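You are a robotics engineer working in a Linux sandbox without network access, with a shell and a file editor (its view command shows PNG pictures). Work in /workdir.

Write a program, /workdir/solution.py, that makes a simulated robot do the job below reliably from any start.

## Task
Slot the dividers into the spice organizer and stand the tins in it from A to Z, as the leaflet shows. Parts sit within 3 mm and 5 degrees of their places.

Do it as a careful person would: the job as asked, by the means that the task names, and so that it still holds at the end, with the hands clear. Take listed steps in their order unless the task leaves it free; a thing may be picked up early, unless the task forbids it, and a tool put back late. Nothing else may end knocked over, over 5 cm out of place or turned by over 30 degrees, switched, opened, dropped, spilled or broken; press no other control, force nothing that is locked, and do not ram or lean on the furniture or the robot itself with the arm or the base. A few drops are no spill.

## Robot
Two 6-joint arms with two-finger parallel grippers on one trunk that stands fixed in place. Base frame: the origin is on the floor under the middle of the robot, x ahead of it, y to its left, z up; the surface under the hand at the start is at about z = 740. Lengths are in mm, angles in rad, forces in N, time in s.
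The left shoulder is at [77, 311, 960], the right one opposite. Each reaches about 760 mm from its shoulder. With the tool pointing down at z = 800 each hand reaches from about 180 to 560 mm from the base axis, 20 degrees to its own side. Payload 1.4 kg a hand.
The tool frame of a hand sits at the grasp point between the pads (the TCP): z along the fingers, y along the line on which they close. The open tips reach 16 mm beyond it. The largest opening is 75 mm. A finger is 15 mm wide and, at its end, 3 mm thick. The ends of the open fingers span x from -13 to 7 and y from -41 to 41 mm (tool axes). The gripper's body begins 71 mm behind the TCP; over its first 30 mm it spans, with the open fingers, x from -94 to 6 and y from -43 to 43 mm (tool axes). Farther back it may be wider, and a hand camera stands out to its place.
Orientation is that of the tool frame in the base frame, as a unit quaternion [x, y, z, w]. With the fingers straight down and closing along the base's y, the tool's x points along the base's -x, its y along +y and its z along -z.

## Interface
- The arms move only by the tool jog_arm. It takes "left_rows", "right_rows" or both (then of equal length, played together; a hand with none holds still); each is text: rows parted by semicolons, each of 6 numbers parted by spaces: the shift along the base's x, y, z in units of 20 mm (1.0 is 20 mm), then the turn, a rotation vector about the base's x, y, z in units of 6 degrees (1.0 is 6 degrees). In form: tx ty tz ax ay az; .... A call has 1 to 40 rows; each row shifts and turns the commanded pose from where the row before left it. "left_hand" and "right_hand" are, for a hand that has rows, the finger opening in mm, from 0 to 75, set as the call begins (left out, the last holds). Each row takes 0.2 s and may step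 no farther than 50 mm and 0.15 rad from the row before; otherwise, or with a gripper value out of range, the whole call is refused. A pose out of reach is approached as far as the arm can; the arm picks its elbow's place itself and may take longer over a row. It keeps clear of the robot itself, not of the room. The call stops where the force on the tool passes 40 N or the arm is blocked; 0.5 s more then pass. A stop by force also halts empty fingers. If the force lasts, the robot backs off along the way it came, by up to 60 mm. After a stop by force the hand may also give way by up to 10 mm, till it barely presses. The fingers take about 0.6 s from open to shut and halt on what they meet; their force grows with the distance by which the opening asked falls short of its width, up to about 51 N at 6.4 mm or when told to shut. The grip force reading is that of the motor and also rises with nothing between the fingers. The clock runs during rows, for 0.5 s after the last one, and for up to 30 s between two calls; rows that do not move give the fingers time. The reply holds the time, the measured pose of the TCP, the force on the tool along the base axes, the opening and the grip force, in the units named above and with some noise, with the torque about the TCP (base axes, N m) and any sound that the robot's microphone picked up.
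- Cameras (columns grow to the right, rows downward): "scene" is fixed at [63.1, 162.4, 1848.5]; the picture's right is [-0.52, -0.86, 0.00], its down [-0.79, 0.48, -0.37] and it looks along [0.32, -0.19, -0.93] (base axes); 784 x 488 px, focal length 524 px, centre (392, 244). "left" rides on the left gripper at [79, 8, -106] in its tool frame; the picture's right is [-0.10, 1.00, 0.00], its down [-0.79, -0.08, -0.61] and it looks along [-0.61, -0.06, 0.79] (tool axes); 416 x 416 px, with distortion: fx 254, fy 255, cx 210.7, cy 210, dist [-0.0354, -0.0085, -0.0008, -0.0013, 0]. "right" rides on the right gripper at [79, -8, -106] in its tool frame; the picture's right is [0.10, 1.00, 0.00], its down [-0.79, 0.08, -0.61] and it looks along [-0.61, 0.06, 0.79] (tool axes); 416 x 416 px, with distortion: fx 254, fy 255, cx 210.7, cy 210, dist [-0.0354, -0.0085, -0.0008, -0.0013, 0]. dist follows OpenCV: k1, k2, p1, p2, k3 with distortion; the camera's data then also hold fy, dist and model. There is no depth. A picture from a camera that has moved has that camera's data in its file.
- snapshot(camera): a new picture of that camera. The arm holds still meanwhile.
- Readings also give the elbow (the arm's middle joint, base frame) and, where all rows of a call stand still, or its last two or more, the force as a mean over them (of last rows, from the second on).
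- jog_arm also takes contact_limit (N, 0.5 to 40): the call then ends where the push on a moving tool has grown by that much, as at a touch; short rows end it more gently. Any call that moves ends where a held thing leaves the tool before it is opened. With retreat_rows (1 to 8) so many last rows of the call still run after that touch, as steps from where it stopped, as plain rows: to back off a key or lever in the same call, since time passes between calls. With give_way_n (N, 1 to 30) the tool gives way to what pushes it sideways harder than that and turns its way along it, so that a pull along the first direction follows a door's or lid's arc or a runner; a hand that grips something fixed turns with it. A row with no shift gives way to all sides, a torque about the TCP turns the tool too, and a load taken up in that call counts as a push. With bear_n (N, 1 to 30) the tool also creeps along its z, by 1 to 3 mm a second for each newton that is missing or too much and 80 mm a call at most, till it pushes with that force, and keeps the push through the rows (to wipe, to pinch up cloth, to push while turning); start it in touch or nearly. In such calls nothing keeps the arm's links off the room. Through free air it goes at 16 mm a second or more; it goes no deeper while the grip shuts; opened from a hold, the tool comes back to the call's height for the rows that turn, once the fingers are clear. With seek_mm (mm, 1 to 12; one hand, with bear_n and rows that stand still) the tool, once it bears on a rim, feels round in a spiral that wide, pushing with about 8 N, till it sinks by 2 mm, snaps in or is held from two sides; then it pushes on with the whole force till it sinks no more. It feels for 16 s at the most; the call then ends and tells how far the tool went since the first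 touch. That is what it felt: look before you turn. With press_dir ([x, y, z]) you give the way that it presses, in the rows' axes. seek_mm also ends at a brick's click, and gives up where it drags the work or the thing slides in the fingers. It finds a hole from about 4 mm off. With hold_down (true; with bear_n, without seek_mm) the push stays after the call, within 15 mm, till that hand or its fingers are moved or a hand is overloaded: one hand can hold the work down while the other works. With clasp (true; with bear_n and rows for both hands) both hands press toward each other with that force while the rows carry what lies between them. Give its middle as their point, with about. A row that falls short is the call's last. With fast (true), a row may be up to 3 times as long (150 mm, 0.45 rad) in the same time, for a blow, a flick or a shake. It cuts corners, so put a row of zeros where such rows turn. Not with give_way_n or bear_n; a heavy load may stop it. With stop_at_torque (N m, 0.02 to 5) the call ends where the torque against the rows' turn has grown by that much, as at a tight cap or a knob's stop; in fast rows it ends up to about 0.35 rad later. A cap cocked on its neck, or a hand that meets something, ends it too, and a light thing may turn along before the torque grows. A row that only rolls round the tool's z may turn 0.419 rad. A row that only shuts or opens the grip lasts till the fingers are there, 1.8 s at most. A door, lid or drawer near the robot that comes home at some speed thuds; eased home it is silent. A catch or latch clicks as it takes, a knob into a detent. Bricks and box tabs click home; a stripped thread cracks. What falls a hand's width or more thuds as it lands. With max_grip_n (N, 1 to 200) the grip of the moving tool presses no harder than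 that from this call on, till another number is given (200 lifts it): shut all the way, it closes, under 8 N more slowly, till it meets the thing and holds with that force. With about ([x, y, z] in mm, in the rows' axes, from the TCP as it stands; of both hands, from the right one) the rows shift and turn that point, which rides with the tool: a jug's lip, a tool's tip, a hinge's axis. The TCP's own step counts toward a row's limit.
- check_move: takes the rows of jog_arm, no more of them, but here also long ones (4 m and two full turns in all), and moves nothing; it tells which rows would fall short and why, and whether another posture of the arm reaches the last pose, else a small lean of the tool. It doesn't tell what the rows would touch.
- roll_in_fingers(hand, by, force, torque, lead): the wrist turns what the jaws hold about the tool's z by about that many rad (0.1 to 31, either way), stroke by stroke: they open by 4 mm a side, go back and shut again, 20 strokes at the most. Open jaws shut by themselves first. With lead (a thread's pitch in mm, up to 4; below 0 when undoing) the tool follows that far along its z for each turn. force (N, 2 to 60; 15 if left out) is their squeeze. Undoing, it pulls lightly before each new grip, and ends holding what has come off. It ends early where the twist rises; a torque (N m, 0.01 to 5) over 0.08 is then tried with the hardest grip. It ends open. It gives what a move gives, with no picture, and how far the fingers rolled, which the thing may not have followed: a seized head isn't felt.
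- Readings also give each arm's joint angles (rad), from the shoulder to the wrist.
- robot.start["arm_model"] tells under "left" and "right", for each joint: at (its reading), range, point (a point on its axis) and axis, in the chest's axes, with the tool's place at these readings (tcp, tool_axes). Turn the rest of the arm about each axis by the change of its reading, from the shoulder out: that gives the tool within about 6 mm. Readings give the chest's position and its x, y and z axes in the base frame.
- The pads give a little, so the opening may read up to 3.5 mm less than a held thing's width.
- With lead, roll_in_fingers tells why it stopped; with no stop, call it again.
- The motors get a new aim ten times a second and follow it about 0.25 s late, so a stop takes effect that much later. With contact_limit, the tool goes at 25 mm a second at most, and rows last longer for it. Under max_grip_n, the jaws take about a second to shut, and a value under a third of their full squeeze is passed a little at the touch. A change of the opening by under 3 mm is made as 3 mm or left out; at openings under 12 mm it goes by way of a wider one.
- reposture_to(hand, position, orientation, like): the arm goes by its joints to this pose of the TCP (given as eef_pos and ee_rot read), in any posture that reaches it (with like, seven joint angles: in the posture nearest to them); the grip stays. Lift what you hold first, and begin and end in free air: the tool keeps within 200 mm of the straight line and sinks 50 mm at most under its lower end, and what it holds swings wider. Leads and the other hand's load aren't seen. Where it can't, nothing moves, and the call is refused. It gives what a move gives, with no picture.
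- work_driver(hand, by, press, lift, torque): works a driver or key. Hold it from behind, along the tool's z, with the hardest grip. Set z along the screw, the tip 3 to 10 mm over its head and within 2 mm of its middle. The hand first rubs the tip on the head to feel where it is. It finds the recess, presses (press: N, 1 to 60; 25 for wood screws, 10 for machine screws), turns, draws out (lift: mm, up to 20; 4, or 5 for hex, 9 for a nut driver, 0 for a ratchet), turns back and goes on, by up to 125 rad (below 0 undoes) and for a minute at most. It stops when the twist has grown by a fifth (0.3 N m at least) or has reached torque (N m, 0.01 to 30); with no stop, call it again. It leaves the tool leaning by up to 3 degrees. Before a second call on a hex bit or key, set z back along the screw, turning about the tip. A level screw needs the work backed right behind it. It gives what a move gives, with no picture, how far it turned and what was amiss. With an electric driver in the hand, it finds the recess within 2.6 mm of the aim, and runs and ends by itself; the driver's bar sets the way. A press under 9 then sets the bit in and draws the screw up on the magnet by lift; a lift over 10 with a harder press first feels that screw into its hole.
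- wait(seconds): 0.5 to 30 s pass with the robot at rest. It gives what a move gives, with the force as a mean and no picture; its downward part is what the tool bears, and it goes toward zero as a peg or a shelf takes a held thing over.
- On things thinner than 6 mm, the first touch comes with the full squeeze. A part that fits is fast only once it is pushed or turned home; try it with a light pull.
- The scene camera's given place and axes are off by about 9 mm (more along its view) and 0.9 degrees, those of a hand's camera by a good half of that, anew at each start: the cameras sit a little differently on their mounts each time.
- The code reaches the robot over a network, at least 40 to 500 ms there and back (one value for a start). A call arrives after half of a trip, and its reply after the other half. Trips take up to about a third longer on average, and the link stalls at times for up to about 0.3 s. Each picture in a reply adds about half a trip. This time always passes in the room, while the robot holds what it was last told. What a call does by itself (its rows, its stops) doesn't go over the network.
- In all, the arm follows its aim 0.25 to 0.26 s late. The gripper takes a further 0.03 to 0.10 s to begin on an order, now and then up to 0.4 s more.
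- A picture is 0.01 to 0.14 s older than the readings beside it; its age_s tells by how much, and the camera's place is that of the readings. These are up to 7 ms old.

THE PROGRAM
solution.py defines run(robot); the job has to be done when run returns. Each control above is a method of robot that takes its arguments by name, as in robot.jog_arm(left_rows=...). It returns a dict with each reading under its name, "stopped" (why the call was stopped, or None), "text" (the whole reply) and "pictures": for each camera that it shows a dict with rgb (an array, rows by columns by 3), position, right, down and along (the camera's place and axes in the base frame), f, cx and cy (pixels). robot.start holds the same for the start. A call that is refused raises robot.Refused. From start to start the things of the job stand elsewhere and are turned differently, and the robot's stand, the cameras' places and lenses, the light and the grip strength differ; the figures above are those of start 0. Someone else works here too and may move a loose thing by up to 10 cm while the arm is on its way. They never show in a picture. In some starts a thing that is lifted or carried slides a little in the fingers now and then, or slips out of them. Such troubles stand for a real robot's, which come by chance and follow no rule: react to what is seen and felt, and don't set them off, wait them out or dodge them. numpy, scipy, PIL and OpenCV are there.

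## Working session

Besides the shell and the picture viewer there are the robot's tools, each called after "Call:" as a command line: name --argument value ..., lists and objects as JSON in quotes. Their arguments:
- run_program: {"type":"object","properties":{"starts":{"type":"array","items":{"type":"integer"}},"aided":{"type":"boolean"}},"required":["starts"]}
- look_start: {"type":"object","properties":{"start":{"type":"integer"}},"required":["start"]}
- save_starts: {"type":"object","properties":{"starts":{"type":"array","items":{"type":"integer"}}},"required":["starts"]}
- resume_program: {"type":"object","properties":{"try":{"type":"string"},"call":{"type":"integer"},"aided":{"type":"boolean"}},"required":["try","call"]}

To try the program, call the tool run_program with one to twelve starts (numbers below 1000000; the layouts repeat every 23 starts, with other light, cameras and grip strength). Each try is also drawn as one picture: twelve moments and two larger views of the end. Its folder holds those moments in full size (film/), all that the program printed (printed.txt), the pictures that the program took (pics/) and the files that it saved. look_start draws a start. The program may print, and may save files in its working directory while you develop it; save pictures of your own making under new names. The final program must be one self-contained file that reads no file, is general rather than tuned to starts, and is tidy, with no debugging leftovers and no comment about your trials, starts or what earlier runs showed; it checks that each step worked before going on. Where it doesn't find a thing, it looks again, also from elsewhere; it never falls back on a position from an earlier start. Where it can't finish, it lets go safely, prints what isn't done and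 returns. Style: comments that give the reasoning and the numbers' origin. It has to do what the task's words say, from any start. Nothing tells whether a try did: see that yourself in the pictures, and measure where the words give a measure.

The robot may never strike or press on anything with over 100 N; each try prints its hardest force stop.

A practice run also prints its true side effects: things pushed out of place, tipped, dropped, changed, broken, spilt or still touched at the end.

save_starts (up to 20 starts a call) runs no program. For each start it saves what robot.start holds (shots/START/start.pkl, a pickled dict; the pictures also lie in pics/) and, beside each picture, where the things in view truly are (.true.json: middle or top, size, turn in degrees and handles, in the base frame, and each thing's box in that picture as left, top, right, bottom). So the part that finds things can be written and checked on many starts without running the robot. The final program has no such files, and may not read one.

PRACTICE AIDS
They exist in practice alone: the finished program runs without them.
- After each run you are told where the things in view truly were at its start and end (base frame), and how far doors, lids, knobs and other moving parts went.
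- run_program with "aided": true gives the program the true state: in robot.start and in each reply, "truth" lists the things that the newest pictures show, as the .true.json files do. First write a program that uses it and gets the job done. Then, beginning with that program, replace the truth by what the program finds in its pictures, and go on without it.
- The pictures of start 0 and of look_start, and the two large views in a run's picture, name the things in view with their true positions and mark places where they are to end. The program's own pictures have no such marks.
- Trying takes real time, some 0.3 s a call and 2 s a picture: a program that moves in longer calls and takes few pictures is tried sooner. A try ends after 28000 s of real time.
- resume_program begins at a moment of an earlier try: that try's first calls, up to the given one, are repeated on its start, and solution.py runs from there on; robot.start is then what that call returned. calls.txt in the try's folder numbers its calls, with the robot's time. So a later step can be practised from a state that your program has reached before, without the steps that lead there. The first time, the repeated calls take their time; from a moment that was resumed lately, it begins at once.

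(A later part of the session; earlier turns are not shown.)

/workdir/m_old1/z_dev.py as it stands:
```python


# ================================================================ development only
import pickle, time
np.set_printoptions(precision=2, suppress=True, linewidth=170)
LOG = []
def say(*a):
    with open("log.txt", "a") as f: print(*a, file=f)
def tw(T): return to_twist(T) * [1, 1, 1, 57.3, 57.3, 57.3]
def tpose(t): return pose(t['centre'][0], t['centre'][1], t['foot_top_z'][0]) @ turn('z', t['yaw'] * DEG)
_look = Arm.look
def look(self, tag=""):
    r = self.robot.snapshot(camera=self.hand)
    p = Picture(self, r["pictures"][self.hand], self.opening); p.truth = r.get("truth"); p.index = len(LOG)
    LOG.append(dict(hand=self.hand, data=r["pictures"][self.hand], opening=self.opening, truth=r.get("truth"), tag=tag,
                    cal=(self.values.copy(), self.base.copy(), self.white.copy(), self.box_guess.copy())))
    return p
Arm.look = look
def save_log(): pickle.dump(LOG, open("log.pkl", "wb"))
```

```bash
cd /workdir && cat m/i_take.py m/j_divider.py
```

```text
# ---------------------------------------------------------------- taking a part and letting it go

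PAD = np.array([-3.0, 0.0, 6.0])         # the middle of a finger's pad in the tool frame


def grip_at(x, z, lean):
    """The tool's pose in a part's frame that puts the pads' middle at this point, with the camera on the +x side."""
    return hand_pose([x, 0, z], np.pi, lean * DEG) @ pose(*-PAD)


def filled(picture, place, shape):
    """The share of a divider's inside that has its colour."""
    pixels = picture.pixels_of(apply(place, shape.core))[None]
    shown = picture.shows(pixels)
    return shape.likeness(picture.sample(pixels))[shown].sum() / (shown.sum() + 1)


def sight(picture, part, doubt):
    """Correct the pose of the part that is to be taken; doubt is how far off it may be."""
    round_one = part.shape is TIN_SHAPE
    spread = spread_of((doubt, doubt, min(doubt, 3)), (0.4, 0.4, 0.01 if round_one else doubt / 2))
    if round_one:
        found, fit = locate_tin(picture, part.pose, lying_spread(part.pose, doubt) if lies(part.pose) else spread)
        say('   sight', getattr(picture, 'index', ''), round(fit.share, 2), round(fit.support), tw(inverse(part.pose) @ found)[:3])
    else:
        found, fit = locate(picture, part.pose, part.shape, spread, search=doubt > 2)
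    if not round_one: say('   filled', filled(picture, found, part.shape))
    if fit.share < 0.22 or not (round_one or filled(picture, found, part.shape) > 0.4):
        part.lost = True
        raise Trouble(f"the {part.name} is not where it was")
    part.pose = levelled(found)


def check_room(arm, part, picture, place, grip):
    """Make sure that no tin has been put where the hand is about to go."""
    notice_tins(arm.bench, [picture])
    if clearance(place @ grip, arm.spheres(), arm.bench.solids(but=[part]), place[2, 3]) < -2:
        raise Trouble(f"something stands in the way of the {part.name}")


def approach(arm, part, grip):
    """Lower the open fingers round a part. Returns the twist by which they are seen to miss the grip."""
    arm.slide(pose(z=35) @ part.pose @ grip, rest=0)
    for _ in range(3):
        if arm.slide(part.pose @ grip, step=8, rest=3) == "out of reach":
            # The robot keeps the hand off its own deck; the open jaws leave room to stand a little aside.
            arm.slide(pose(x=4) @ arm.aim, pose(x=4) @ part.pose @ grip, step=8, rest=3)
        sight(arm.look(), part, 2)
        seen = to_twist(inverse(part.pose) @ arm.tool @ inverse(grip))
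        say('  at grasp', seen * [1, 1, 1, 57.3, 57.3, 57.3])
        if np.abs(seen[:3]).max() < 7:           # half a pad's width
            return seen
    raise Trouble(f"the fingers do not get round the {part.name}")


def take(arm, part, place, grip, opening):
    """Grasp a part and lift it. The place is its pose, turned so that the grip fits it."""
    hover, steep = arm.raised(place @ grip), lies(place) or lean_of(grip) < 32 * DEG
    # From a hand that leans far, the camera sees the lids edge-on; so it first looks from higher up.
    first = None if steep else viewpoint(arm, apply(place, (0, 0, 50)), 200, yaw_of(hover), 25 * DEG, arm.bench.solids())
    arm.travel(hover if first is None else first, opening=opening)
    picture = arm.look()
    part.home, part.pose = None, place
    part.lost = part.shape is TIN_SHAPE and not lies(place)      # a standing tin has to be recognised once more
    check_room(arm, part, picture, place, grip)
    if part.lost or apart(part.pose, place) > 15:
        raise Trouble(f"the {part.name} is not where it was")
    part.pose = pose(*(part.pose - place)[:3, 3]) @ place
    if first is not None:
        arm.travel(arm.raised(part.pose @ grip))
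        picture = arm.look()
    sight(picture, part, 3 if part.shape is TIN_SHAPE else 4.5)
    if posture_cost(arm, part.pose @ grip) > posture_cost(arm, place @ grip) + 1.5:
        raise Trouble(f"the {part.name} is harder to reach than it seemed")
    seen = approach(arm, part, grip)
    arm.grip(0)
    if abs(arm.opening - 2 * part.shape.half[1] + 1) > 3:
        arm.grip(opening)
        part.lost = True
        raise Trouble(f"the fingers missed the {part.name}")
    # The jaws centre the part and turn it square; the rest stays as it was seen.
    arm.part, arm.held = part, inverse(from_twist(seen * [1, 0, 1, 0, 1, 0]) @ grip)
    arm.slide(pose(z=14) @ arm.aim, step=3, rest=0, touching=True)
    arm.rise()


def touch_down(arm, place, deepest):
    """Lower the held part until the tool stays behind its command by more than friction explains."""
    for depth in np.arange(1, deepest + 1, 2):
        arm.slide(pose(z=-depth) @ place @ inverse(arm.held), step=2, touching=True)
        if (arm.tool - arm.aim)[2, 3] > 3:
            break
    say('  down', depth, (arm.tool - arm.aim)[:3, 3], tw(inverse(place) @ arm.tool @ arm.held))


def let_go(arm, opening, home=None):
    """Take the push off, open, and rise out of the way."""
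    if np.linalg.norm((arm.tool - arm.aim)[:3, 3]) > 0.5:
        arm.slide(arm.tool, step=3, rest=0)
    part, arm.part = arm.part, None
    part.pose, part.home = levelled(arm.tool @ arm.held) if home is None else arm.bench.box @ home, home
    arm.grip(opening)
    arm.rise()


def sliding(arm, doubt):
    """The spread of a part's pose in the fingers: it can only slide and turn between the pads."""
    pad = pose(*apply(inverse(arm.held), PAD))
    if arm.part.shape is TIN_SHAPE:
        return adjoint(pad) @ spread_of((doubt, 0.5, doubt), (0.5, doubt, 0.01))
    return adjoint(pad) @ spread_of((doubt, 0.2, doubt), (0.1, doubt * 40 / arm.part.shape.half[0], 0.05))


def gauge_tin(arm):
    """Measure how the tin sits in the fingers. Returns the picture, with the tin left out."""
    picture = arm.look().develop()
    found, fit = locate_tin(picture, picture.tool @ arm.held, sliding(arm, 3), slides=(0, 7, 14, 21))
    pad = pose(*apply(inverse(arm.held), PAD)); say('  held', getattr(picture, 'index', ''), round(fit.share, 2), round(fit.support), tw(inverse(picture.tool @ arm.held @ pad) @ found @ pad))
    arm.held = inverse(picture.tool) @ found
    picture.cover_part(TIN_SHAPE, found)
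    return picture


def set_down(arm, spot, opening):
    """Put the held part on a bare spot, from which it can be taken with another grip or hand."""
    arm.travel(arm.raised(spot @ inverse(arm.held)))
    picture = gauge_tin(arm) if arm.part.shape is TIN_SHAPE else arm.look()
    check_room(arm, arm.part, picture, spot, inverse(arm.held))
    arm.slide(*[pose(z=z) @ spot @ inverse(arm.held) for z in (60, 12)])
    arm.slide(pose(z=6) @ spot @ inverse(arm.held), step=3)
    touch_down(arm, pose(z=4) @ spot, 18)        # the spot may be on the table or on a tray
    let_go(arm, opening)


# ---------------------------------------------------------------- standing the tins in

def stand_in(arm, home, opening):
    """Stand the held tin in its cell."""
    bench, tin = arm.bench, arm.part
    arm.travel(arm.raised(bench.box @ home @ inverse(arm.held)))
    box = locate_box(gauge_tin(arm), bench)
    bench.move_box(box)
    above = [box @ home @ pose(z=z) @ inverse(arm.held) for z in (TIN_HEIGHT + 5, SLOT_DEPTH + 8, SLOT_DEPTH - 10, 1.5)]
    arm.slide(*above[:2])
    arm.slide(above[2], step=4, touching=True)
    say('  entry', (arm.tool - arm.aim)[:3, 3])
    if (arm.tool - arm.aim)[2, 3] > 6:
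        raise Trouble(f"the {tin.name} caught on the edge of its cell")
    # Pressed on the floor, the soft wrist would skid it forward; so it is let go just short of that.
    arm.settle(above[3], step=6)
    say('  down', (arm.tool - above[3])[:3, 3])
    let_go(arm, opening, home)


def tin_in_box(picture, bench, tin, box):
    """The pose in the organizer's frame of a tin that stands in its cell; None if it is not there.

    One picture tells a tin's distance only roughly. Here the floor's known height makes up for that.
    """
    outside = Partly(TIN_SHAPE, box_shape(bench, but=tin).blocks, tin.home)
    guess = box @ pose(z=0.7) @ tin.home         # the rounded rims make the organizer appear this much too low
    found, fit = locate_tin(picture, guess, spread_of((2.5, 2.5, 0.3), (0.1, 0.1, 0.01)), outside)
    say('   inbox', getattr(picture, 'index', ''), round(fit.share, 2), round(fit.support))
    return pose(*(inverse(box) @ found - tin.home)[:2, 3]) @ tin.home if fit.share > 0.2 else None


TOLERANCE = 1.5                  # of the task's 3 mm; the rest is left for the error of measuring


def centre(arm, tin, home, grip, opening):
    """Shift a tin that stands in its cell until it is seen in the middle. The home is turned so that the grip fits it."""
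    bench = arm.bench
    hover = arm.raised(bench.box @ home @ grip)
    if apart(arm.tool, hover) > 10 or abs(wrapped(yaw_of(arm.tool) - yaw_of(hover))) > 0.1:
        arm.travel(hover, opening=opening)
    bias = np.eye(4)
    for tries_left in (3, 2, 1, 0):
        picture = arm.look()
        box = locate_box(picture, bench)
        seen = tin_in_box(picture, bench, tin, box)
        if seen is None:
            tin.home, tin.lost = None, True
            raise Trouble(f"the {tin.name} does not stand in its cell")
        if tin.inspected:        # several views knew better than this one
            bias, tin.inspected = pose(*(tin.home - seen)[:2, 3]), False
        tin.home = bias @ seen
        say('RESULT', tin.name, 3 - tries_left, (tin.home - home)[:2, 3])
        bench.move_box(box)
        tin.done = apart(tin.home, home) < (TOLERANCE if tries_left else 2.2)
        if tin.done or not tries_left:
            return
        error = (tin.home - home)[:3, 3]
        around = box @ pose(*error) @ home @ grip
        arm.slide(pose(z=25) @ around, rest=0)
        arm.settle(around, tolerance=1.5)
        # As they shut, the jaws push the tin to their middle.
        seen, tool = tin_in_box(arm.look(), bench, tin, box), arm.tool
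        aside = 0 if seen is None else (inverse(tool) @ box @ seen)[1, 3]
        arm.grip(0)
        goal = pose(z=1.5) @ pose(*-box[:3, :3] @ error) @ tool @ pose(y=aside)
        arm.settle(goal, step=1, tolerance=0.5)
        say('  shift', round(aside, 1), (arm.tool - goal)[:3, 3])
        arm.grip(opening)
        arm.rise()


def inspect(arms, bench, homes):
    """Measure all tins in the organizer once more, each from both arms' sides. Homes has each tin's proper place.

    A picture tells well where a tin is across the line of sight, and along it the worse the flatter it looks.
    """
    tins = [part for part in bench.parts if part.shape is TIN_SHAPE and part.home is not None]
    views = {tin: [] for tin in tins}
    for arm, x in product(arms, (-85, 85)):
        picture = arm.view(apply(bench.box, (x, 0, TIN_HEIGHT)), 230, 0, 5)
        box = None if picture is None else locate_box(picture, bench)
        for tin in tins if picture else ():
            lid = box @ pose(*tin.home[:3, 3]) @ pose(z=TIN_HEIGHT)
            if picture.shows(picture.pixels_of(apply(lid, ring(TIN_RADIUS, 0, TinShape.ROUND)))).all():
                views[tin].append((tin_in_box(picture, bench, tin, box), apply(inverse(lid), picture.camera[:3, 3])))
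    for tin, seen in views.items():
        # The height of the lid is in doubt by 0.5 mm, which moves it along the line of sight.
        found = [(place[:2, 3], np.linalg.inv(0.1 * np.eye(2) + np.outer(*[0.5 * eye[:2] / eye[2]] * 2)) / (eye @ eye))
                 for place, eye in seen if place is not None]
        if found:
            middle = np.linalg.solve(sum(weight for _, weight in found), sum(weight @ at for at, weight in found))
            say('INSPECT', tin.name, middle - homes[tin.name][:2, 3], 'was', (tin.home - homes[tin.name])[:2, 3], len(seen), np.array([at - middle for at, _ in found]).round(1).tolist())
            tin.home, tin.inspected = pose(*middle - tin.home[:2, 3]) @ tin.home, True
            tin.done = apart(tin.home, homes[tin.name]) < 1.8
        elif seen:
            say('INSPECT', tin.name, 'gone')
            tin.home, tin.lost, tin.done = None, True, False
    bench.move_box(bench.box)


# ---------------------------------------------------------------- slotting the dividers in

@dataclass
class Threading:
    """The stops of a divider on its way into the grooves: those for the first end, and those for the second.

    The grooves leave 0.3 mm of play, less than the arm can aim. But it gives way by 1 to 3 mm for each
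    newton, so each end is pressed on the wall and wiped over its groove, at a slant so that one edge
    catches. A stop gives the first end's lower corner (x from the groove's back, y from its middle, z
    from the rim), then the divider's yaw, tilt and roll in degrees. A corner inside the wood means a push.
    """
    half: float
    start: float = -2.8          # where the first end comes down: just on the rim, or inside the wall
    bearing: float = 5.0         # how hard it then bears on the groove's back

    def __post_init__(self):
        self.wide = 1 + (self.half - SHORT_HALF) / 220       # the farther from the wrist, the more an end lags
        self.degree = 2 * self.half * DEG                    # how far one degree moves the second end

    def first(self):
        x, wide, degree = self.start, self.wide, self.degree
        tilt = 6 * wide - 1                                  # the long divider has to clear the nearest short one
        return np.array([(x, -3 * wide, 3, 4, tilt, 7),      # hover beside the groove,
                         (x, -3 * wide, -2.5, 4, tilt, 7),   # come down
                         (x, 7 * wide, -3, 6, tilt, 7),      # and wipe across;
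                         (1, 7 * wide, -4, 6, tilt, 3),      # if it is inside the wall, bear on that
                         (1, -8 * wide, -4, 5.5, tilt, 3),   # and wipe back;
                         (3, -5 * wide, -5, 2.5, tilt, 3),   # turn straight while the edge stays caught;
                         (4, 0, -5.5, 1.5, 5, 3),            # at the groove's back, the second end is over its lips
                         (self.bearing, 0, -6, 4 * wide / degree, 9 / degree, 3)])

    def second(self, lags=(0.0, 0.0)):
        """Bearing on the groove's back lifts both ends by their lags. Landing lifts the first end by 2 mm more."""
        wide, degree = self.wide, self.degree
        near, far = -7 - lags[0], -2 - wide - lags[1]
        return np.array([self.first()[-1],
                         (self.bearing, 0, near, 4 * wide / degree, (far - near) / degree, 4),
                         (self.bearing, 0, near, -8 * wide / degree, (far - near) / degree, 4),
                         (3, 0, near - 1, -2 / degree, 0, 1),
                         (1, 0, near - 3, 0, 0, 0)])


def threadings(shape):
    """The ways to try, in turn. Landing on the rim would turn the long divider in the fingers, so that comes last."""
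    starts = (-7.0, -2.8) if shape is LONG_SHAPE else (-2.8, -7.0)
    return [Threading(shape.half[0], start, bearing) for start in starts for bearing in (5.0, 7.0)]


def over_slot(half, stop):
    """A divider's pose in its slot's frame at one of those stops."""
    (x, y, z), (yaw, tilt, roll) = stop[:3], stop[3:] * DEG
    return pose(half + x, y, SLOT_DEPTH + z) @ turn("z", yaw) @ turn("y", tilt) @ turn("x", -roll) @ pose(-half)


def wipe(arm, slot, stops):
    """Lead the held divider through the stops, its ends moving by 1.5 mm a row at most."""
    half, rows = arm.part.shape.half[0], []
    for a, b in zip(stops, stops[1:]):
        way = max(np.abs(b - a).max(), np.abs(b - a)[3:5].max() * half * DEG)
        rows += list(np.linspace(a, b, int(way / 1.5) + 2)[1:])
    stopped = arm.play([arm.joints_for(slot @ over_slot(half, row) @ inverse(arm.held)) for row in rows],
                       rest=0, touching=True)
    return not stopped


def gauge(arm, doubt, slides=(0,)):
    """Measure how the divider sits in the fingers, and return the organizer's pose.

    The hand's own camera looks along the divider and tells only where it is sideways. The other hand's
    camera looks at its face and tells the rest. Both see the organizer, which ties them together.
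    """
    own, side, shape, tool = arm.look(), arm.other.look(), arm.part.shape, arm.tool
    box = locate_box(own, arm.bench)
    arm.bench.move_box(box)
    side.cover_part(shape, tool @ arm.held)
    side.cover_hand(tool, arm.opening)
    seen_tool = locate_box(side, arm.bench) @ inverse(box) @ tool
    side.develop()
    side.cover_hand(seen_tool, arm.opening, sides=[np.sign(apply(inverse(tool), side.camera[:3, 3])[1])])
    outside = Partly(shape, box_shape(arm.bench).blocks, inverse(box) @ tool @ arm.held)
    guesses = [seen_tool @ arm.held @ pose(z=-slide) for slide in slides]
    found, _ = best_of(side, guesses, outside, sliding(arm, doubt))
    say('   filled', filled(side, found, shape))
    own.covered[:] = 0
    before_fingers = Partly(shape, [((-300, -20, -20), (12, 20, 60))], pose(-apply(inverse(arm.held), PAD)[0]))
    found, _ = locate(own, tool @ inverse(seen_tool) @ found, before_fingers,
                      spread_of((0.1, 0.4, 0.1), (0.3, 0.05, 0.3)), search=False)
    arm.held = inverse(tool) @ found
    return box


def corners_in(arm, slot):
    """Where the lower corners of both ends are: along the slot and across it from their places, and over the rim."""
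    ends = np.outer([1, -1], [arm.part.shape.half[0], 0, 0])
    seen = apply(inverse(slot) @ arm.tool @ arm.held, ends) - ends - [0, 0, SLOT_DEPTH]
    say('  ends', seen.ravel().round(1), 'F', slot[:3, :3].T @ arm.force, 'held', tw(inverse(arm.held))[[0, 2]], round(np.arcsin(arm.held[2, 0]) / DEG, 1))
    return seen


def push_home(arm, slot):
    """Slide the threaded divider down to the floor, rocking it a little where it binds."""
    for depth in (18, 30, SLOT_DEPTH + 5):
        for rocking in range(3):
            level = slot @ pose(z=SLOT_DEPTH - depth)
            rocks = [pose(x, y) @ turn("x", y * DEG) for x, y in ((2, 2), (-2, 2), (-2, -2), (2, -2))] * (rocking > 0)
            arm.slide(*[level @ rock @ inverse(arm.held) for rock in (*rocks, pose())], step=3, touching=True)
            height = (inverse(slot) @ arm.tool @ arm.held)[2, 3]
            say('  depth', depth, rocking, round(height, 1), arm.force)
            if height < max(SLOT_DEPTH - depth + 4, 1.5):
                break
        else:
            return False
    return True


def thread(arm, home, way):
    """One attempt to get both ends into their grooves and the divider down on the floor."""
    half, first = way.half, way.first()
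    arm.slide(gauge(arm, 3, slides=(0, 8)) @ home @ pose(z=4) @ over_slot(half, first[0]) @ inverse(arm.held), step=5)
    slot = gauge(arm, 1) @ home
    corners_in(arm, slot)
    arm.slide(slot @ over_slot(half, first[0]) @ inverse(arm.held), step=2, rest=0, touching=True)
    if wipe(arm, slot, first):
        slot = gauge(arm, 2) @ home
        ends = corners_in(arm, slot)
        lags = np.clip(ends[:, 2] - apply(over_slot(half, first[-1]), [(half, 0, 0), (-half, 0, 0)])[:, 2] + SLOT_DEPTH, -1, 6)
        say('  lags', lags)
        if ends[0, 0] > -2 and ends[0, 2] < -1.5 and wipe(arm, slot, way.second(lags)):
            slot = gauge(arm, 2) @ home
            if corners_in(arm, slot)[:, 2].max() < -3 and push_home(arm, slot):
                if corners_in(arm, gauge(arm, 1.5) @ home)[:, 2].max() < 4 - SLOT_DEPTH:
                    return True
    arm.slide(arm.tool, pose(z=12) @ arm.tool, slot @ pose(z=SLOT_DEPTH + 18) @ inverse(arm.held), step=4)
    return False


def post_watcher(arm, slot, margin):
    """Bring the other hand to where its camera looks at the held divider's face."""
    watcher, middle = arm.other, slot[:3, 3] + [0, 0, SLOT_DEPTH + 5]
    outward = np.arctan2(*(middle - shoulder(watcher.hand))[1::-1])
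    facing = outward + wrapped(heading_of(slot) + np.pi / 2 - outward, np.pi)
    for extra in (0, 20, 40):
        tool = viewpoint(watcher, middle, 270 + 0.3 * arm.part.shape.half[0], facing, 25 * DEG, watcher.obstacles(), margin + extra)
        if tool is not None:
            say('watch', round(yaw_of(tool) / DEG), round(facing / DEG), round(np.arccos(-tool[2, 2]) / DEG), round(np.linalg.norm((tool @ arm.other.mount)[:3, 3] - middle)))
            with suppress(Trouble):
                return watcher.travel(tool, make_way=False, opening=75)
    raise Trouble("the other hand cannot get a view of the divider")


def slot_in(arm, home, opening):
    """Thread the held divider into its grooves and let it go."""
    bench = arm.bench
    arm.travel(bench.box @ home @ pose(z=SLOT_DEPTH + 18) @ inverse(arm.held))
    for attempt, way in enumerate(threadings(arm.part.shape)):
        if attempt % 2 == 0:
            post_watcher(arm, bench.box @ home, 16 + 5 * attempt)
        ok = thread(arm, home, way)
        say('RESULT', arm.part.name, attempt, ok)
        if ok:
            arm.part.done = True
            return let_go(arm, opening, home)
    raise Trouble(f"the {arm.part.name} does not go in")
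```

```bash
cd /workdir && cat m/k_main.py m/z_dev.py m/e_tins.py
```

```text
# ---------------------------------------------------------------- choosing hand, grip and way

@dataclass
class Handling:
    """How one kind of part is held."""
    grips: np.ndarray            # tool poses in the part's frame
    costs: np.ndarray            # how awkward each grip is in itself
    yaws: np.ndarray             # the turns about its upright that leave it the same
    wide: float                  # the opening in the open
    narrow: float                # the opening in the organizer
    moves: list                  # the poses through which it goes on its way in, from its place


def divider_handling(shape, offsets):
    offsets, leans = np.array(list(product(offsets, range(0, 46, 5)))).T
    way = threadings(shape)[0]
    moves = [over_slot(way.half, stop) for stop in (*way.first(), *way.second())]
    return Handling(np.array([grip_at(x, 25, lean) for x, lean in zip(offsets, leans)]),
                    np.abs(offsets) / 10 + ((leans - 10) / 25) ** 2, np.array([0, np.pi]), 20, 14, moves)


def tin_handling():
    """Grips as x, z, lean and cost. The pads go 13 mm below the lid, so that the tips stay above the dividers."""
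    grips = [(0, 57, lean, (lean / 35) ** 2) for lean in range(0, 66, 5)]
    # At the end of the reach, only a grip high up on the lid keeps the camera off the table.
    grips += [(0, 63, 69, 5), (4, 63, 69, 7), (0, 67, 73, 8), (4, 67, 73, 10)]
    # A lying tin can be taken with the camera over its lid and stood up, or by its middle and laid down another way.
    grips += [(0, 55, lean, 3) for lean in (-45, -52)] + [(0, 35, lean, 2) for lean in (-90, -70, 90, 110, 125)]
    return Handling(np.array([grip_at(*grip[:3]) for grip in grips]), np.array(grips)[:, 3],
                    np.arange(0, 360, 7.5) * DEG, 56, 48, [])


# A short divider is best held by its middle. The long one is held between two of the short ones.
HANDLING = {SHORT_SHAPE: divider_handling(SHORT_SHAPE, (0, 15, 28)),
            LONG_SHAPE: divider_handling(LONG_SHAPE, (-22, -27, -32, 23, 28, 33)), TIN_SHAPE: tin_handling()}
RELAY_COST = 6.0                 # for setting a part down on the way


def bare_spots(bench, part, half, headings, most):
    """Places between the arms on which something with these half sides could stand clear of all but the part."""
    grid, room = bench.bare
    things = np.array([other.pose[:2, 3] for other in bench.parts if other.pose is not None] + [bench.box[:2, 3]])
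    along = np.linspace(-1, 1, 9)[:, None] * [half[0] - half[1], 0, 0]
    points = grid[::3, ::3][(room[::3, ::3] > 20) & (grid[::3, ::3, 0] > min(things[:, 0].min(), 300))]
    spots, solids = [], bench.solids(but=[part])
    for point in sorted(points, key=lambda point: max(np.linalg.norm(point - shoulder(hand)) for hand in SIDE)):
        if len(spots) < most and all(apart(pose(*point), spot) > 40 for spot in spots):
            for spot in pose(*point) @ turn("z", np.array(headings) * DEG):
                foot = apply(spot, along)
                cells = np.clip(np.rint((foot - grid[0, 0])[:, :2] / BARE_STEP).astype(int), 0, np.array(room.shape) - 1)
                if min(room[tuple(cells.T)].min(), *(solid.distance(foot).min() - 12 for solid in solids)) > half[1] + 10:
                    spots.append(spot)
    return spots


def relay_spots(bench, part):
    """Poses in which the part could be put down on its way."""
    if part.shape is not TIN_SHAPE:
        return bare_spots(bench, part, part.shape.half, range(0, 180, 30), 16)
    lying = bare_spots(bench, part, (TIN_HEIGHT / 2, TIN_RADIUS + 10), range(0, 360, 60), 16 * lies(part.pose))
    return bare_spots(bench, part, part.shape.half, [0], 16) + [spot @ LYING for spot in lying]


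@dataclass
class Move:
    cost: float
    arm: Arm
    grip: np.ndarray
    start: np.ndarray            # the part's pose, turned so that the grip fits it
    goal: np.ndarray             # the same where it is to stand next
    final: bool = True           # whether that is in the organizer


def plan(arms, bench, part, home):
    """The cheapest next move: straight to the part's place, or first to a spot from which it gets there."""
    how, solids = HANDLING[part.shape], bench.solids(but=[part])

    def costs_at(place, moves=()):
        opening = how.narrow if within(bench.box, BOX_HALF, place[:3, 3]) else how.wide
        return [grip_costs(arm, place, how.yaws, how.grips, opening, solids, moves, part.tried) for arm in arms]

    def cheapest(taking, placing):
        costs = [first + then + how.costs for (first, _), (then, _) in zip(taking, placing)]
        k, grip = np.unravel_index(np.argmin(costs), np.shape(costs))
        return Move(costs[k][grip], arms[k], how.grips[grip], taking[k][1][grip], placing[k][1][grip])

    taking, placing = costs_at(part.pose), costs_at(bench.box @ home, how.moves)
    for arm, (costs, _) in zip(arms, taking):
        if any(holder.part is part for holder in arms):          # then hand and grip are given
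            costs[:] = np.inf
        if arm.part is part:
            costs[np.argmin([np.linalg.norm(to_twist(arm.held @ grip) * [1, 1, 1, 99, 99, 99]) for grip in how.grips])] = 0
    best = cheapest(taking, placing)
    relays = [costs_at(spot) for spot in relay_spots(bench, part)] if best.cost > RELAY_COST + 2 else []
    direct = [cheapest(there, placing).cost for there in relays]
    for there, cost in zip(relays, direct):
        twice = RELAY_COST + min(cheapest(there, further).cost + rest for further, rest in zip(relays, direct))
        move = cheapest(taking, there)
        move.cost, move.final = move.cost + RELAY_COST + min(cost, twice), False
        best = min(best, move, key=lambda option: option.cost)
    if not np.isfinite(best.cost):
        raise Trouble(f"neither arm can bring the {part.name} to its place")
    say('PLAN', part.name, best.arm.hand, 'lean', round(np.arctan2(-best.grip[0, 2], -best.grip[2, 2]) / DEG), 'x', apply(best.grip, PAD)[0].round(), 'cost', round(best.cost, 1), best.final or (best.goal[:2, 3], lies(best.goal)), part.pose[:2, 3])
    return best


# ---------------------------------------------------------------- the job

def advance(arms, bench, part, home):
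    """Make the next move that brings a part to its place in the organizer."""
    how, move = HANDLING[part.shape], plan(arms, bench, part, home)
    home = inverse(bench.box) @ move.goal
    if part.home is None:
        if move.arm.part is None:
            inside = within(bench.box, BOX_HALF, part.pose[:3, 3])
            part.tried.append(move.start @ move.grip)
            take(move.arm, part, move.start, move.grip, how.narrow if inside else how.wide)
        part.tried.append(move.goal @ move.grip)
        if not move.final:
            return set_down(move.arm, move.goal, how.wide)
        if part.shape is not TIN_SHAPE:
            return slot_in(move.arm, home, how.narrow)
        stand_in(move.arm, home, how.narrow)
        if lean_of(move.grip) > 27 * DEG:        # then the next move finds a steeper view of it
            return
    centre(move.arm, part, home, move.grip, how.narrow)


def bring(arms, bench, part, home):
    """Bring a part to its place in the organizer. After any trouble, look again and choose anew."""
    trouble, told = None, set()
    for _ in range(12):
        try:
            for arm in arms if trouble else ():
                arm.rise()
            if isinstance(trouble, BoxMoved):
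                find_box_again(arms, bench)
            trouble = None
            if part.lost:
                search(arms, bench, part)
            advance(arms, bench, part, home)
        except Trouble as new:
            trouble = new
            if str(trouble) not in told:
                told.add(str(trouble))
                print(trouble)
            say('TROUBLE', trouble)
        if part.done or isinstance(trouble, Missing):
            break
    put_away(arms, bench)


def put_away(arms, bench):
    """Stand whatever a hand still holds on a bare spot that it reaches, or else where it came from."""
    for arm in arms:
        for spot in relay_spots(bench, arm.part) + [arm.part.pose] if arm.part else ():
            if arm.part is not None:
                how = HANDLING[arm.part.shape]
                (cost,), (place,) = grip_costs(arm, spot, how.yaws, inverse(arm.held)[None], how.wide, bench.solids(but=[arm.part]))
                if np.isfinite(cost):
                    with suppress(Trouble):
                        set_down(arm, place, how.wide)


def steps_of(bench):
    """The name of each part with its place in the organizer's frame, in the leaflet's order."""
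    grooves = [pose(x, 0, BOX_FLOOR) @ turn("z", np.pi / 2) for x in GROOVES]
    grooves.sort(key=lambda home: -(bench.box @ home)[1, 3])
    # Seen from the name plate, A to G fill the back row and M to T the front row, from left to right.
    cells = [pose(CELL * column, CELL * row, BOX_FLOOR) for row in (0.5, -0.5) for column in np.arange(-2.5, 3)]
    return list(zip([part.name for part in bench.parts], grooves + [pose(z=BOX_FLOOR)] + cells))


def open_steps(bench):
    return [(name, home) for name, home in steps_of(bench)
            if not any(part.name == name and part.done and apart(part.home, home) < 10 for part in bench.parts)]


def assemble(arms, bench):
    """Take the open steps in their order. All that follows needs the dividers, but no tin needs another."""
    for name, home in open_steps(bench):
        alike = [part for part in bench.parts if part.name == name]
        part = min(alike, key=lambda part: (part.done, part.lost, part.lost or part.pose[0, 3]))
        checkpoint(arms, part.name)
        bring(arms, bench, part, home)
        if not part.done: say('TROUBLE GIVEN UP', part.name)
        if not part.done and part.shape is not TIN_SHAPE:
            raise Trouble(f"the {part.name} is not in")


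def set_up(robot):
    bench = Bench()
    bench.parts = ([Part("short divider", SHORT_SHAPE) for _ in GROOVES] + [Part("long divider", LONG_SHAPE)]
                   + [Part(f"{spice} tin", TIN_SHAPE) for spice in SPICES])
    arms = [Arm(robot, hand, bench) for hand in SIDE]
    arms[0].other, arms[1].other = arms[1], arms[0]
    return arms, bench


def work(arms, bench):
    """Up to four rounds, each of which does what is still open and then checks all tins."""
    for _ in range(4):
        try:
            if bench.bare is None:
                survey(arms, bench)
            assemble(arms, bench)
            checkpoint(arms, 'inspect')
            inspect(arms, bench, dict(steps_of(bench)))
            if not open_steps(bench):
                return
        except Trouble as trouble:
            print(trouble)
            say('TROUBLE ROUND', trouble)
            if isinstance(trouble, BoxMoved):
                with suppress(Trouble):
                    find_box_again(arms, bench)


def run(robot):
    arms, bench = set_up(robot)
    try:
        work(arms, bench)
    except robot.Refused as refusal:
        print(refusal)
        with suppress(robot.Refused):
            put_away(arms, bench)
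    for arm in arms:
        with suppress(Trouble, robot.Refused):
            arm.park()
    missing = [part.name for part in bench.parts if not part.done]
    print("Not done: " + ", ".join(missing) if missing else "All dividers and tins are in their places.")


# ================================================================ development only
import pickle, time, sys
np.set_printoptions(precision=2, suppress=True, linewidth=170)
LOG = []
def say(*a):
    with open("log.txt", "a") as f: print(*a, file=f)
def tw(T): return to_twist(T) * [1, 1, 1, 57.3, 57.3, 57.3]
def tpose(t): return pose(t['centre'][0], t['centre'][1], t['foot_top_z'][0]) @ turn('z', t['yaw'] * DEG)
def look(self, tag=""):
    r = self.robot.snapshot(camera=self.hand); f = sys._getframe(1); tag = f.f_code.co_name + "<" + f.f_back.f_code.co_name
    p = Picture(self, r["pictures"][self.hand], self.opening)
    if self.part is not None: p.cover_part(self.part.shape, p.tool @ self.held)
    p.truth = r.get("truth"); p.index = len(LOG); b = self.bench
    LOG.append(dict(hand=self.hand, data=r["pictures"][self.hand], opening=self.opening, truth=r.get("truth"), tag=tag, held=self.held, part=self.part and b.parts.index(self.part), box=b.box, leaflet=b.leaflet,
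                    parts=[(q.pose, q.lost, q.home) for q in b.parts], cal=(self.values.copy(), self.base.copy(), self.white.copy(), self.box_guess.copy())))
    return p
Arm.look = look
def save_log(): pickle.dump(LOG, open("log.pkl", "wb")); pickle.dump(CALLS, open("calls.pkl", "wb"))
_play = Arm.play
CALLS = []
def play(self, path, rest=2, opening=None, touching=False, **options):
    want = forward(self.hand, path[-1]) if len(path) and np.isfinite(path).all() else self.command
    try: out = _play(self, path, rest, opening, touching, **options)
    except Trouble as e:
        say('!! at call', self.robot.n, 'z', self.tool[:3, 3], e, '|', self.reply['stopped'], '|', [l for l in self.reply['text'].splitlines() if 'sound' in l or 'thud' in l]); raise
    if out: say('!! stop', self.robot.n, out[:150])
    CALLS.append((self.hand, want, self.reading, self.force, self.reply[self.hand + "_moment"], touching, rest))
    lag = self.reading[:3, 3] - want[:3, 3]; ang = np.linalg.norm(to_twist(inverse(want) @ self.reading)[3:]) / DEG
    text = " | ".join(l for l in self.reply["text"].splitlines() if not l.startswith(("clock", "left_", "right_", "chest", "truth", "left joints", "right joints")))
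    f = sys._getframe(1)
    while f.f_code.co_name in ("slide", "grip", "settle"): f = f.f_back
    with open("moves.txt", "a") as o: print(f"#{self.robot.n} {self.reply['clock']:.0f}", self.hand[0], f.f_code.co_name, len(path), "T" if touching else "", "lag", lag.round(1), round(ang, 1), "F", self.force, "w", self.opening, out or "", text[:300], file=o)
    return out
Arm.play = play
class Counting:
    def __init__(self, robot): self._r, self.n, self.start, self.Refused = robot, 0, robot.start, robot.Refused
    def __getattr__(self, name):
        f = getattr(self._r, name)
        def call(**kw):
            self.n += 1
            return f(**kw)
        return call
def checkpoint(arms, note=""):
    a = arms[0]; bench = a.bench
    st = dict(arms=[{k: getattr(x, k) for k in ("values", "covariance", "base", "white", "box_guess", "command", "held")} | dict(part=bench.parts.index(x.part) if x.part else None) for x in arms],
              box=bench.box, leaflet=bench.leaflet, bare=bench.bare, parts=[(p.pose, p.lost, p.home) for p in bench.parts], done=[p.done for p in bench.parts])
    pickle.dump(st, open(f"cp{a.robot.n}.pkl", "wb")); say("CHECKPOINT", a.robot.n, note, 'pic', len(LOG), 't', round(max(x.reply['clock'] for x in arms)))
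def restore(robot, file):
    st = pickle.load(open(file, "rb")); arms, bench = set_up(robot); bench.box, bench.leaflet, bench.bare = st["box"], st["leaflet"], st["bare"]
    for p, v in zip(bench.parts, st["parts"]): p.pose, p.lost, p.home = v
    for k, p in enumerate(bench.parts): p.done = st["done"][k] if "done" in st else p.home is not None
    for x, d in zip(arms, st["arms"]):
        d = dict(d); k = d.pop("part"); x.__dict__.update(d); x.part = None if k is None else bench.parts[k]
    return arms, bench
_run = run
def run(robot):
    try: main(Counting(robot))
    except Trouble as e: say('TROUBLE FINAL', e)
    finally: save_log()
def main(robot): _run(robot)


def edge_maps(picture, directions=8):
    """For each direction across an edge, a map of how clearly there is such an edge, from 0 to 1."""
    smooth = cv2.GaussianBlur(picture.rgb, (0, 0), 0.8)
    scale = 8 * (cv2.blur(smooth.mean(2), (7, 7)) + 15)[..., None]
    across, down = (cv2.Sobel(smooth, -1, *order) / scale for order in ((1, 0), (0, 1)))
    slopes = np.array([np.linalg.norm(np.cos(a) * across + np.sin(a) * down, axis=2)
                       for a in np.arange(directions) * np.pi / directions], np.float32)
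    clear = np.clip((slopes - np.roll(slopes, directions // 2, 0) - 0.008) / 0.05, 0, 1)
    return np.array([cv2.GaussianBlur(layer, (0, 0), 0.8) for layer in clear])


def edge_support(picture, maps, points, tangents):
    """How well each row of points, on outlines that run along the tangents, lies on the picture's edges."""
    pixels = picture.pixels_of(points)
    along = picture.pixels_of(points + tangents) - pixels
    layer = np.rint(np.arctan2(along[..., 0], -along[..., 1]) * len(maps) / np.pi).astype(int) % len(maps)
    shown = picture.shows(pixels)
    column, row = np.moveaxis(np.rint(pixels).astype(int), -1, 0) * shown
    return (maps[layer, row, column] * shown).sum(1) / (shown.sum(1) + 5)


def scan_level(picture, z, step):
    """The points at this height that a grid of pixels shows, and which of them are worth a search."""
    height, width = picture.covered.shape
    grid = np.stack(np.meshgrid(np.arange(0.0, width, step), np.arange(0.0, height, step)), -1)
    points = picture.on_level(grid, z)
    return points, picture.shows(grid) & on_table(points) & (np.linalg.norm(points - picture.camera[:3, 3], axis=-1) < 600)


def peaks_of(scores, most):
    peaks = np.argwhere((scores == maximum_filter(scores, 7)) & (scores > 0.15))
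    return [tuple(at) for at in peaks[np.argsort(-scores[tuple(peaks.T)])[:most]]]


def standing_candidates(picture):
    """The places on the table at which the outline of a standing tin lies best on the picture's edges."""
    points, wanted = scan_level(picture, TABLE_Z + TRAY_FLOOR / 2 + TIN_HEIGHT, 2)
    lids, scores = points[wanted][:, None], np.zeros(wanted.shape, np.float32)
    toward = np.arctan2(*np.moveaxis(picture.camera[:2, 3] - lids[..., :2], -1, 0)[::-1])
    # The lid's rim, both sides, and the near half of the foot, with angles counted from the way to the eye.
    angles = toward + np.r_[np.arange(0, 360, 24), [-87] * 3, [87] * 3, -60, -20, 20, 60] * DEG
    depths = np.r_[np.zeros(15), 15, 35, 55, 15, 35, 55, np.full(4, TIN_HEIGHT)]
    upright = (depths > 0) & (depths < TIN_HEIGHT)
    scores[wanted] = edge_support(picture, edge_maps(picture), lids + ring(TinShape.RADIUS, -depths, angles),
                                  ring(1.0 - upright, upright, angles + np.pi / 2))
    return [pose(*points[at] - [0, 0, TIN_HEIGHT]) for at in peaks_of(scores, 22)]


# The pose of a tin that lies with its lid towards +x, from the point under its middle.
TIN_MIDDLE = np.array([0, 0, TIN_HEIGHT / 2])
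LYING = pose(z=TIN_RADIUS) @ turn("y", np.pi / 2) @ pose(*-TIN_MIDDLE)
OTHER_END_UP = pose(z=TIN_HEIGHT) @ turn("x", np.pi)


def lying_candidates(picture, level):
    """The same for a tin that lies on this level. Either end may be its lid."""
    points, wanted = scan_level(picture, level + TIN_RADIUS, 3)
    headings, maps = np.arange(0, 180, 7.5) * DEG, edge_maps(picture)
    middles, scores = points[wanted][:, None], np.zeros((len(headings), *wanted.shape), np.float32)
    # Both sides, and the near half of each end's rim.
    angles = np.r_[[-88] * 4, [88] * 4, -50, -17, 17, 50, -50, -17, 17, 50][:, None] * DEG
    lengths = np.r_[-27, -9, 9, 27, -27, -9, 9, 27, [-34.5] * 4, [34.5] * 4][:, None]
    for score, axis in zip(scores, ring(1, 0, headings)):
        across = np.cross(axis, picture.camera[:3, 3] - middles)
        across /= np.linalg.norm(across, axis=-1, keepdims=True)
        outward = np.cos(angles) * np.cross(across, axis) + np.sin(angles) * across
        score[wanted] = edge_support(picture, maps, middles + lengths * axis + TinShape.RADIUS * outward,
                                     np.where(np.abs(lengths) < 30, axis, np.cross(outward, axis)))
    return [pose(*points[at][:2], level) @ turn("z", headings[scores[(slice(None), *at)].argmax()]) @ LYING
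            for at in peaks_of(scores.max(0), 12)]


# The tins from A to Z, as the leaflet lists them. For each: its two colour ratios, then the logarithms
# of how much lighter the print is than the lid, and the lid's lightest part than the tin's side.
SPICES = {"anise": (-0.35, -0.44, 0.6, 1.0), "basil": (-0.42, 0.48, 0.76, 1.2), "chili": (0.88, 0.06, 0.73, 1.1),
          "dill": (-0.7, -0.02, 0.63, 0.9), "fennel": (0.01, -0.01, -0.75, 0.4), "ginger": (0.15, 1.05, -0.85, 0.4),
          "mace": (0.4, -0.18, -0.9, 0.4), "nutmeg": (0.32, 0.23, 1.0, 1.3), "oregano": (-0.02, -0.05, 0.47, 0.85),
          "pepper": (-0.01, -0.03, 1.3, 1.55), "sumac": (0.33, -0.6, 0.68, 1.1), "turmeric": (0.55, 0.65, -0.55, 0.45)}
LID = np.array([(x, y, TIN_HEIGHT) for x, y in product(np.arange(-16, 17, 1.6), repeat=2) if np.hypot(x, y) < 16])


def hue_misfit(ratios):
    """For each spice, how ill these colour ratios fit it. Glare and blur weaken a colour but keep its hue."""
    known = np.array(list(SPICES.values()))[:, :2]
    strong = np.linalg.norm(known, axis=1)
    fade = np.clip(known @ ratios / strong ** 2, 0.65, 1.2)
    return (np.linalg.norm(ratios - fade[:, None] * known, axis=1) / (0.06 + 0.1 * strong)) ** 2


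def read_tin(picture, place):
    """For each spice, how well a tin that stands at this place matches it, from 0 to 1."""
    known = np.array(list(SPICES.values()))
    lid = colours_at(picture, apply(place, LID))
    count = len(lid)
    if count < 0.6 * len(LID):
        return np.zeros(len(SPICES))
    # Most of a lid is plain. Sorted by brightness, the plain part lies at one end and the print at the other.
    lid = lid[np.argsort(lid.mean(1))]
    lightest = lid[-count // 16:].mean() + 6
    if lid[count // 20].mean() + lid[-count // 20].mean() < 2 * lid[count // 2].mean():
        lid = lid[::-1]
    plain = lid[count // 10:count * 4 // 10].mean(0)
    contrast = np.log((lid[-count // 16:].mean() + 6) / (plain.mean() + 6))
    misfit = hue_misfit(colour_ratios(plain)) + (np.log(np.maximum(contrast / known[:, 2], 0.1)) / 0.4) ** 2
    # Above its label the side is plain too; light from the room makes it a little warmer than the lid.
    eye = apply(inverse(place), picture.camera[:3, 3]) - [0, 0, TIN_HEIGHT]
    band = ring(TIN_RADIUS, np.array([48, 57, 60, 63, 66])[:, None], np.arctan2(eye[1], eye[0]) + np.linspace(-1, 1, 11))
    side = colours_at(picture, apply(place, band))
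    if len(side) > 15 and np.hypot(*eye[:2]) > TIN_RADIUS + 0.25 * eye[2]:
        side = np.median(side, 0)
        misfit += hue_misfit(colour_ratios(side) - [0.03, 0.06])
        misfit += ((np.log(lightest / (side.mean() + 6)) - known[:, 3]) / 0.22) ** 2
    else:
        misfit *= 1.5
    return (1 + misfit / 10) ** -3


@dataclass
class Sighting:
    pose: np.ndarray
    weight: float                # grows with how large the tin is in the pictures
    votes: np.ndarray            # for each spice


def clearness(fit):
    """From 0 to 1, how surely a fit has found a tin."""
    return np.clip((fit.share - 0.18) / 0.25, 0, 1) * min(1, fit.support / 25)


def lying_spread(place, doubt):
    """The spread of a lying tin's pose: it may be shifted, and turned about the upright through its middle."""
    return adjoint(inverse(place) @ pose(*apply(place, TIN_MIDDLE))) @ spread_of((doubt, doubt, 2.5), (0.2, 0.2, 1.3 * doubt))


def sight_lying(picture, guess, search=False):
    """A lying tin near the guess. It is told by the colour of its side near both ends, where the label is not."""
    place, fit = locate(picture, guess, DISTANT_TIN, lying_spread(guess, 4), search)
    toward = np.arctan2(*apply(inverse(place), picture.camera[:3, 3])[1::-1])
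    side = colours_at(picture, apply(place, ring(TIN_RADIUS, np.c_[[4, 8, 12, 58, 62, 66]], toward + np.linspace(-1, 1, 11))))
    misfit = np.percentile([hue_misfit(ratios - [0.02, 0.03]) for ratios in colour_ratios(side)], 70, 0) if len(side) else np.inf
    return Sighting(place, 1.0, clearness(fit) * (1 + misfit / 10) ** -3 * np.ones(len(SPICES)))


def seam_at(picture, place):
    """How clearly a thin line runs round the tin where its lid would end: 0.1 or more if it does, else below 0.05."""
    toward = np.arctan2(*apply(inverse(place), picture.camera[:3, 3])[1::-1])
    heights = NearTinShape.RINGS[0][0] + np.arange(-4.5, 4.6, 0.5)[:, None]
    colours = picture.sample(picture.pixels_of(apply(place, ring(TIN_RADIUS, heights, toward + np.linspace(-0.9, 0.9, 19)))))
    below, above = colours[4:-4] - colours[:-8], colours[4:-4] - colours[8:]
    thin = np.linalg.norm((below * above > 0) * np.minimum(np.abs(below), np.abs(above)), axis=2)
    return np.percentile((thin / (colours[4:-4].mean(2) + 15)).max(0), 30)


def sight_tins(picture, leaflet):
    """All that looks like a standing tin in one picture, except the tins that are printed on the leaflet."""
    found, to_sheet = [], inverse(leaflet @ LeafletShape.LEAN)
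    sheet = (0, -LeafletShape.HALF, 0), (1, LeafletShape.HALF, LeafletShape.HEIGHT)
    for guess in standing_candidates(picture):
        if hidden_by([sheet], apply(to_sheet, picture.camera[:3, 3]), apply(to_sheet @ guess, [(0, 0, 10)]))[0]:
            continue
        seen = inverse(picture.camera) @ guess
        if np.linalg.norm(seen[:3, 3]) < 280:
            # From near by its size tells how far away it is, should the arm be higher or lower than it thinks.
            ray = apply(guess, (0, 0, TIN_HEIGHT)) - picture.camera[:3, 3]
            spread = np.c_[spread_of((2.5, 2.5, 1), 0.2), np.r_[3 * ray / min(ray[2], -20), 0, 0, 0]]
            fit = fit_edges(picture, seen, TIN_SHAPE, spread, search=True, reaches=(3, 2, 2))
        else:
            fit = fit_edges(picture, seen, DISTANT_TIN, spread_of((3, 3, 1.5), 0.2), reaches=(4, 2, 2))
        place = pose(*(picture.camera @ fit.pose)[:3, 3])
        found.append(Sighting(place, (400 / np.linalg.norm(fit.pose[:3, 3])) ** 3, clearness(fit) * read_tin(picture, place)))
    return found


def merged(pictures, sightings):
    """Join the sightings (a list for each picture) of one place; a picture that shows it without a tin counts against."""
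    left = sorted(((s, k) for k, found in enumerate(sightings) for s in found), key=lambda e: -e[0].votes.max())
    joined = []
    while left and left[0][0].votes.max() > 0.03:
        first = left[0][0].pose[:3, 3]
        group = {k: s for s, k in left[::-1] if np.linalg.norm(s.pose[:3, 3] - first) < 18}.values()
        left = [(s, k) for s, k in left if np.linalg.norm(s.pose[:3, 3] - first) > 1.6 * TIN_RADIUS]
        middle = np.average([s.pose[:3, 3] for s in group], 0, [s.weight * s.votes.max() + 1e-9 for s in group])
        lid = (middle + ring(TIN_RADIUS, TIN_HEIGHT, TinShape.ROUND))
        chances = sum((400 / np.linalg.norm(middle - p.camera[:3, 3])) ** 3 for p in pictures if p.shows(p.pixels_of(lid)).all())
        weight = sum(s.weight for s in group)
        joined.append(Sighting(pose(*middle), weight, sum(s.weight * s.votes for s in group) / (max(chances, weight) + 0.3)))
    return joined
```

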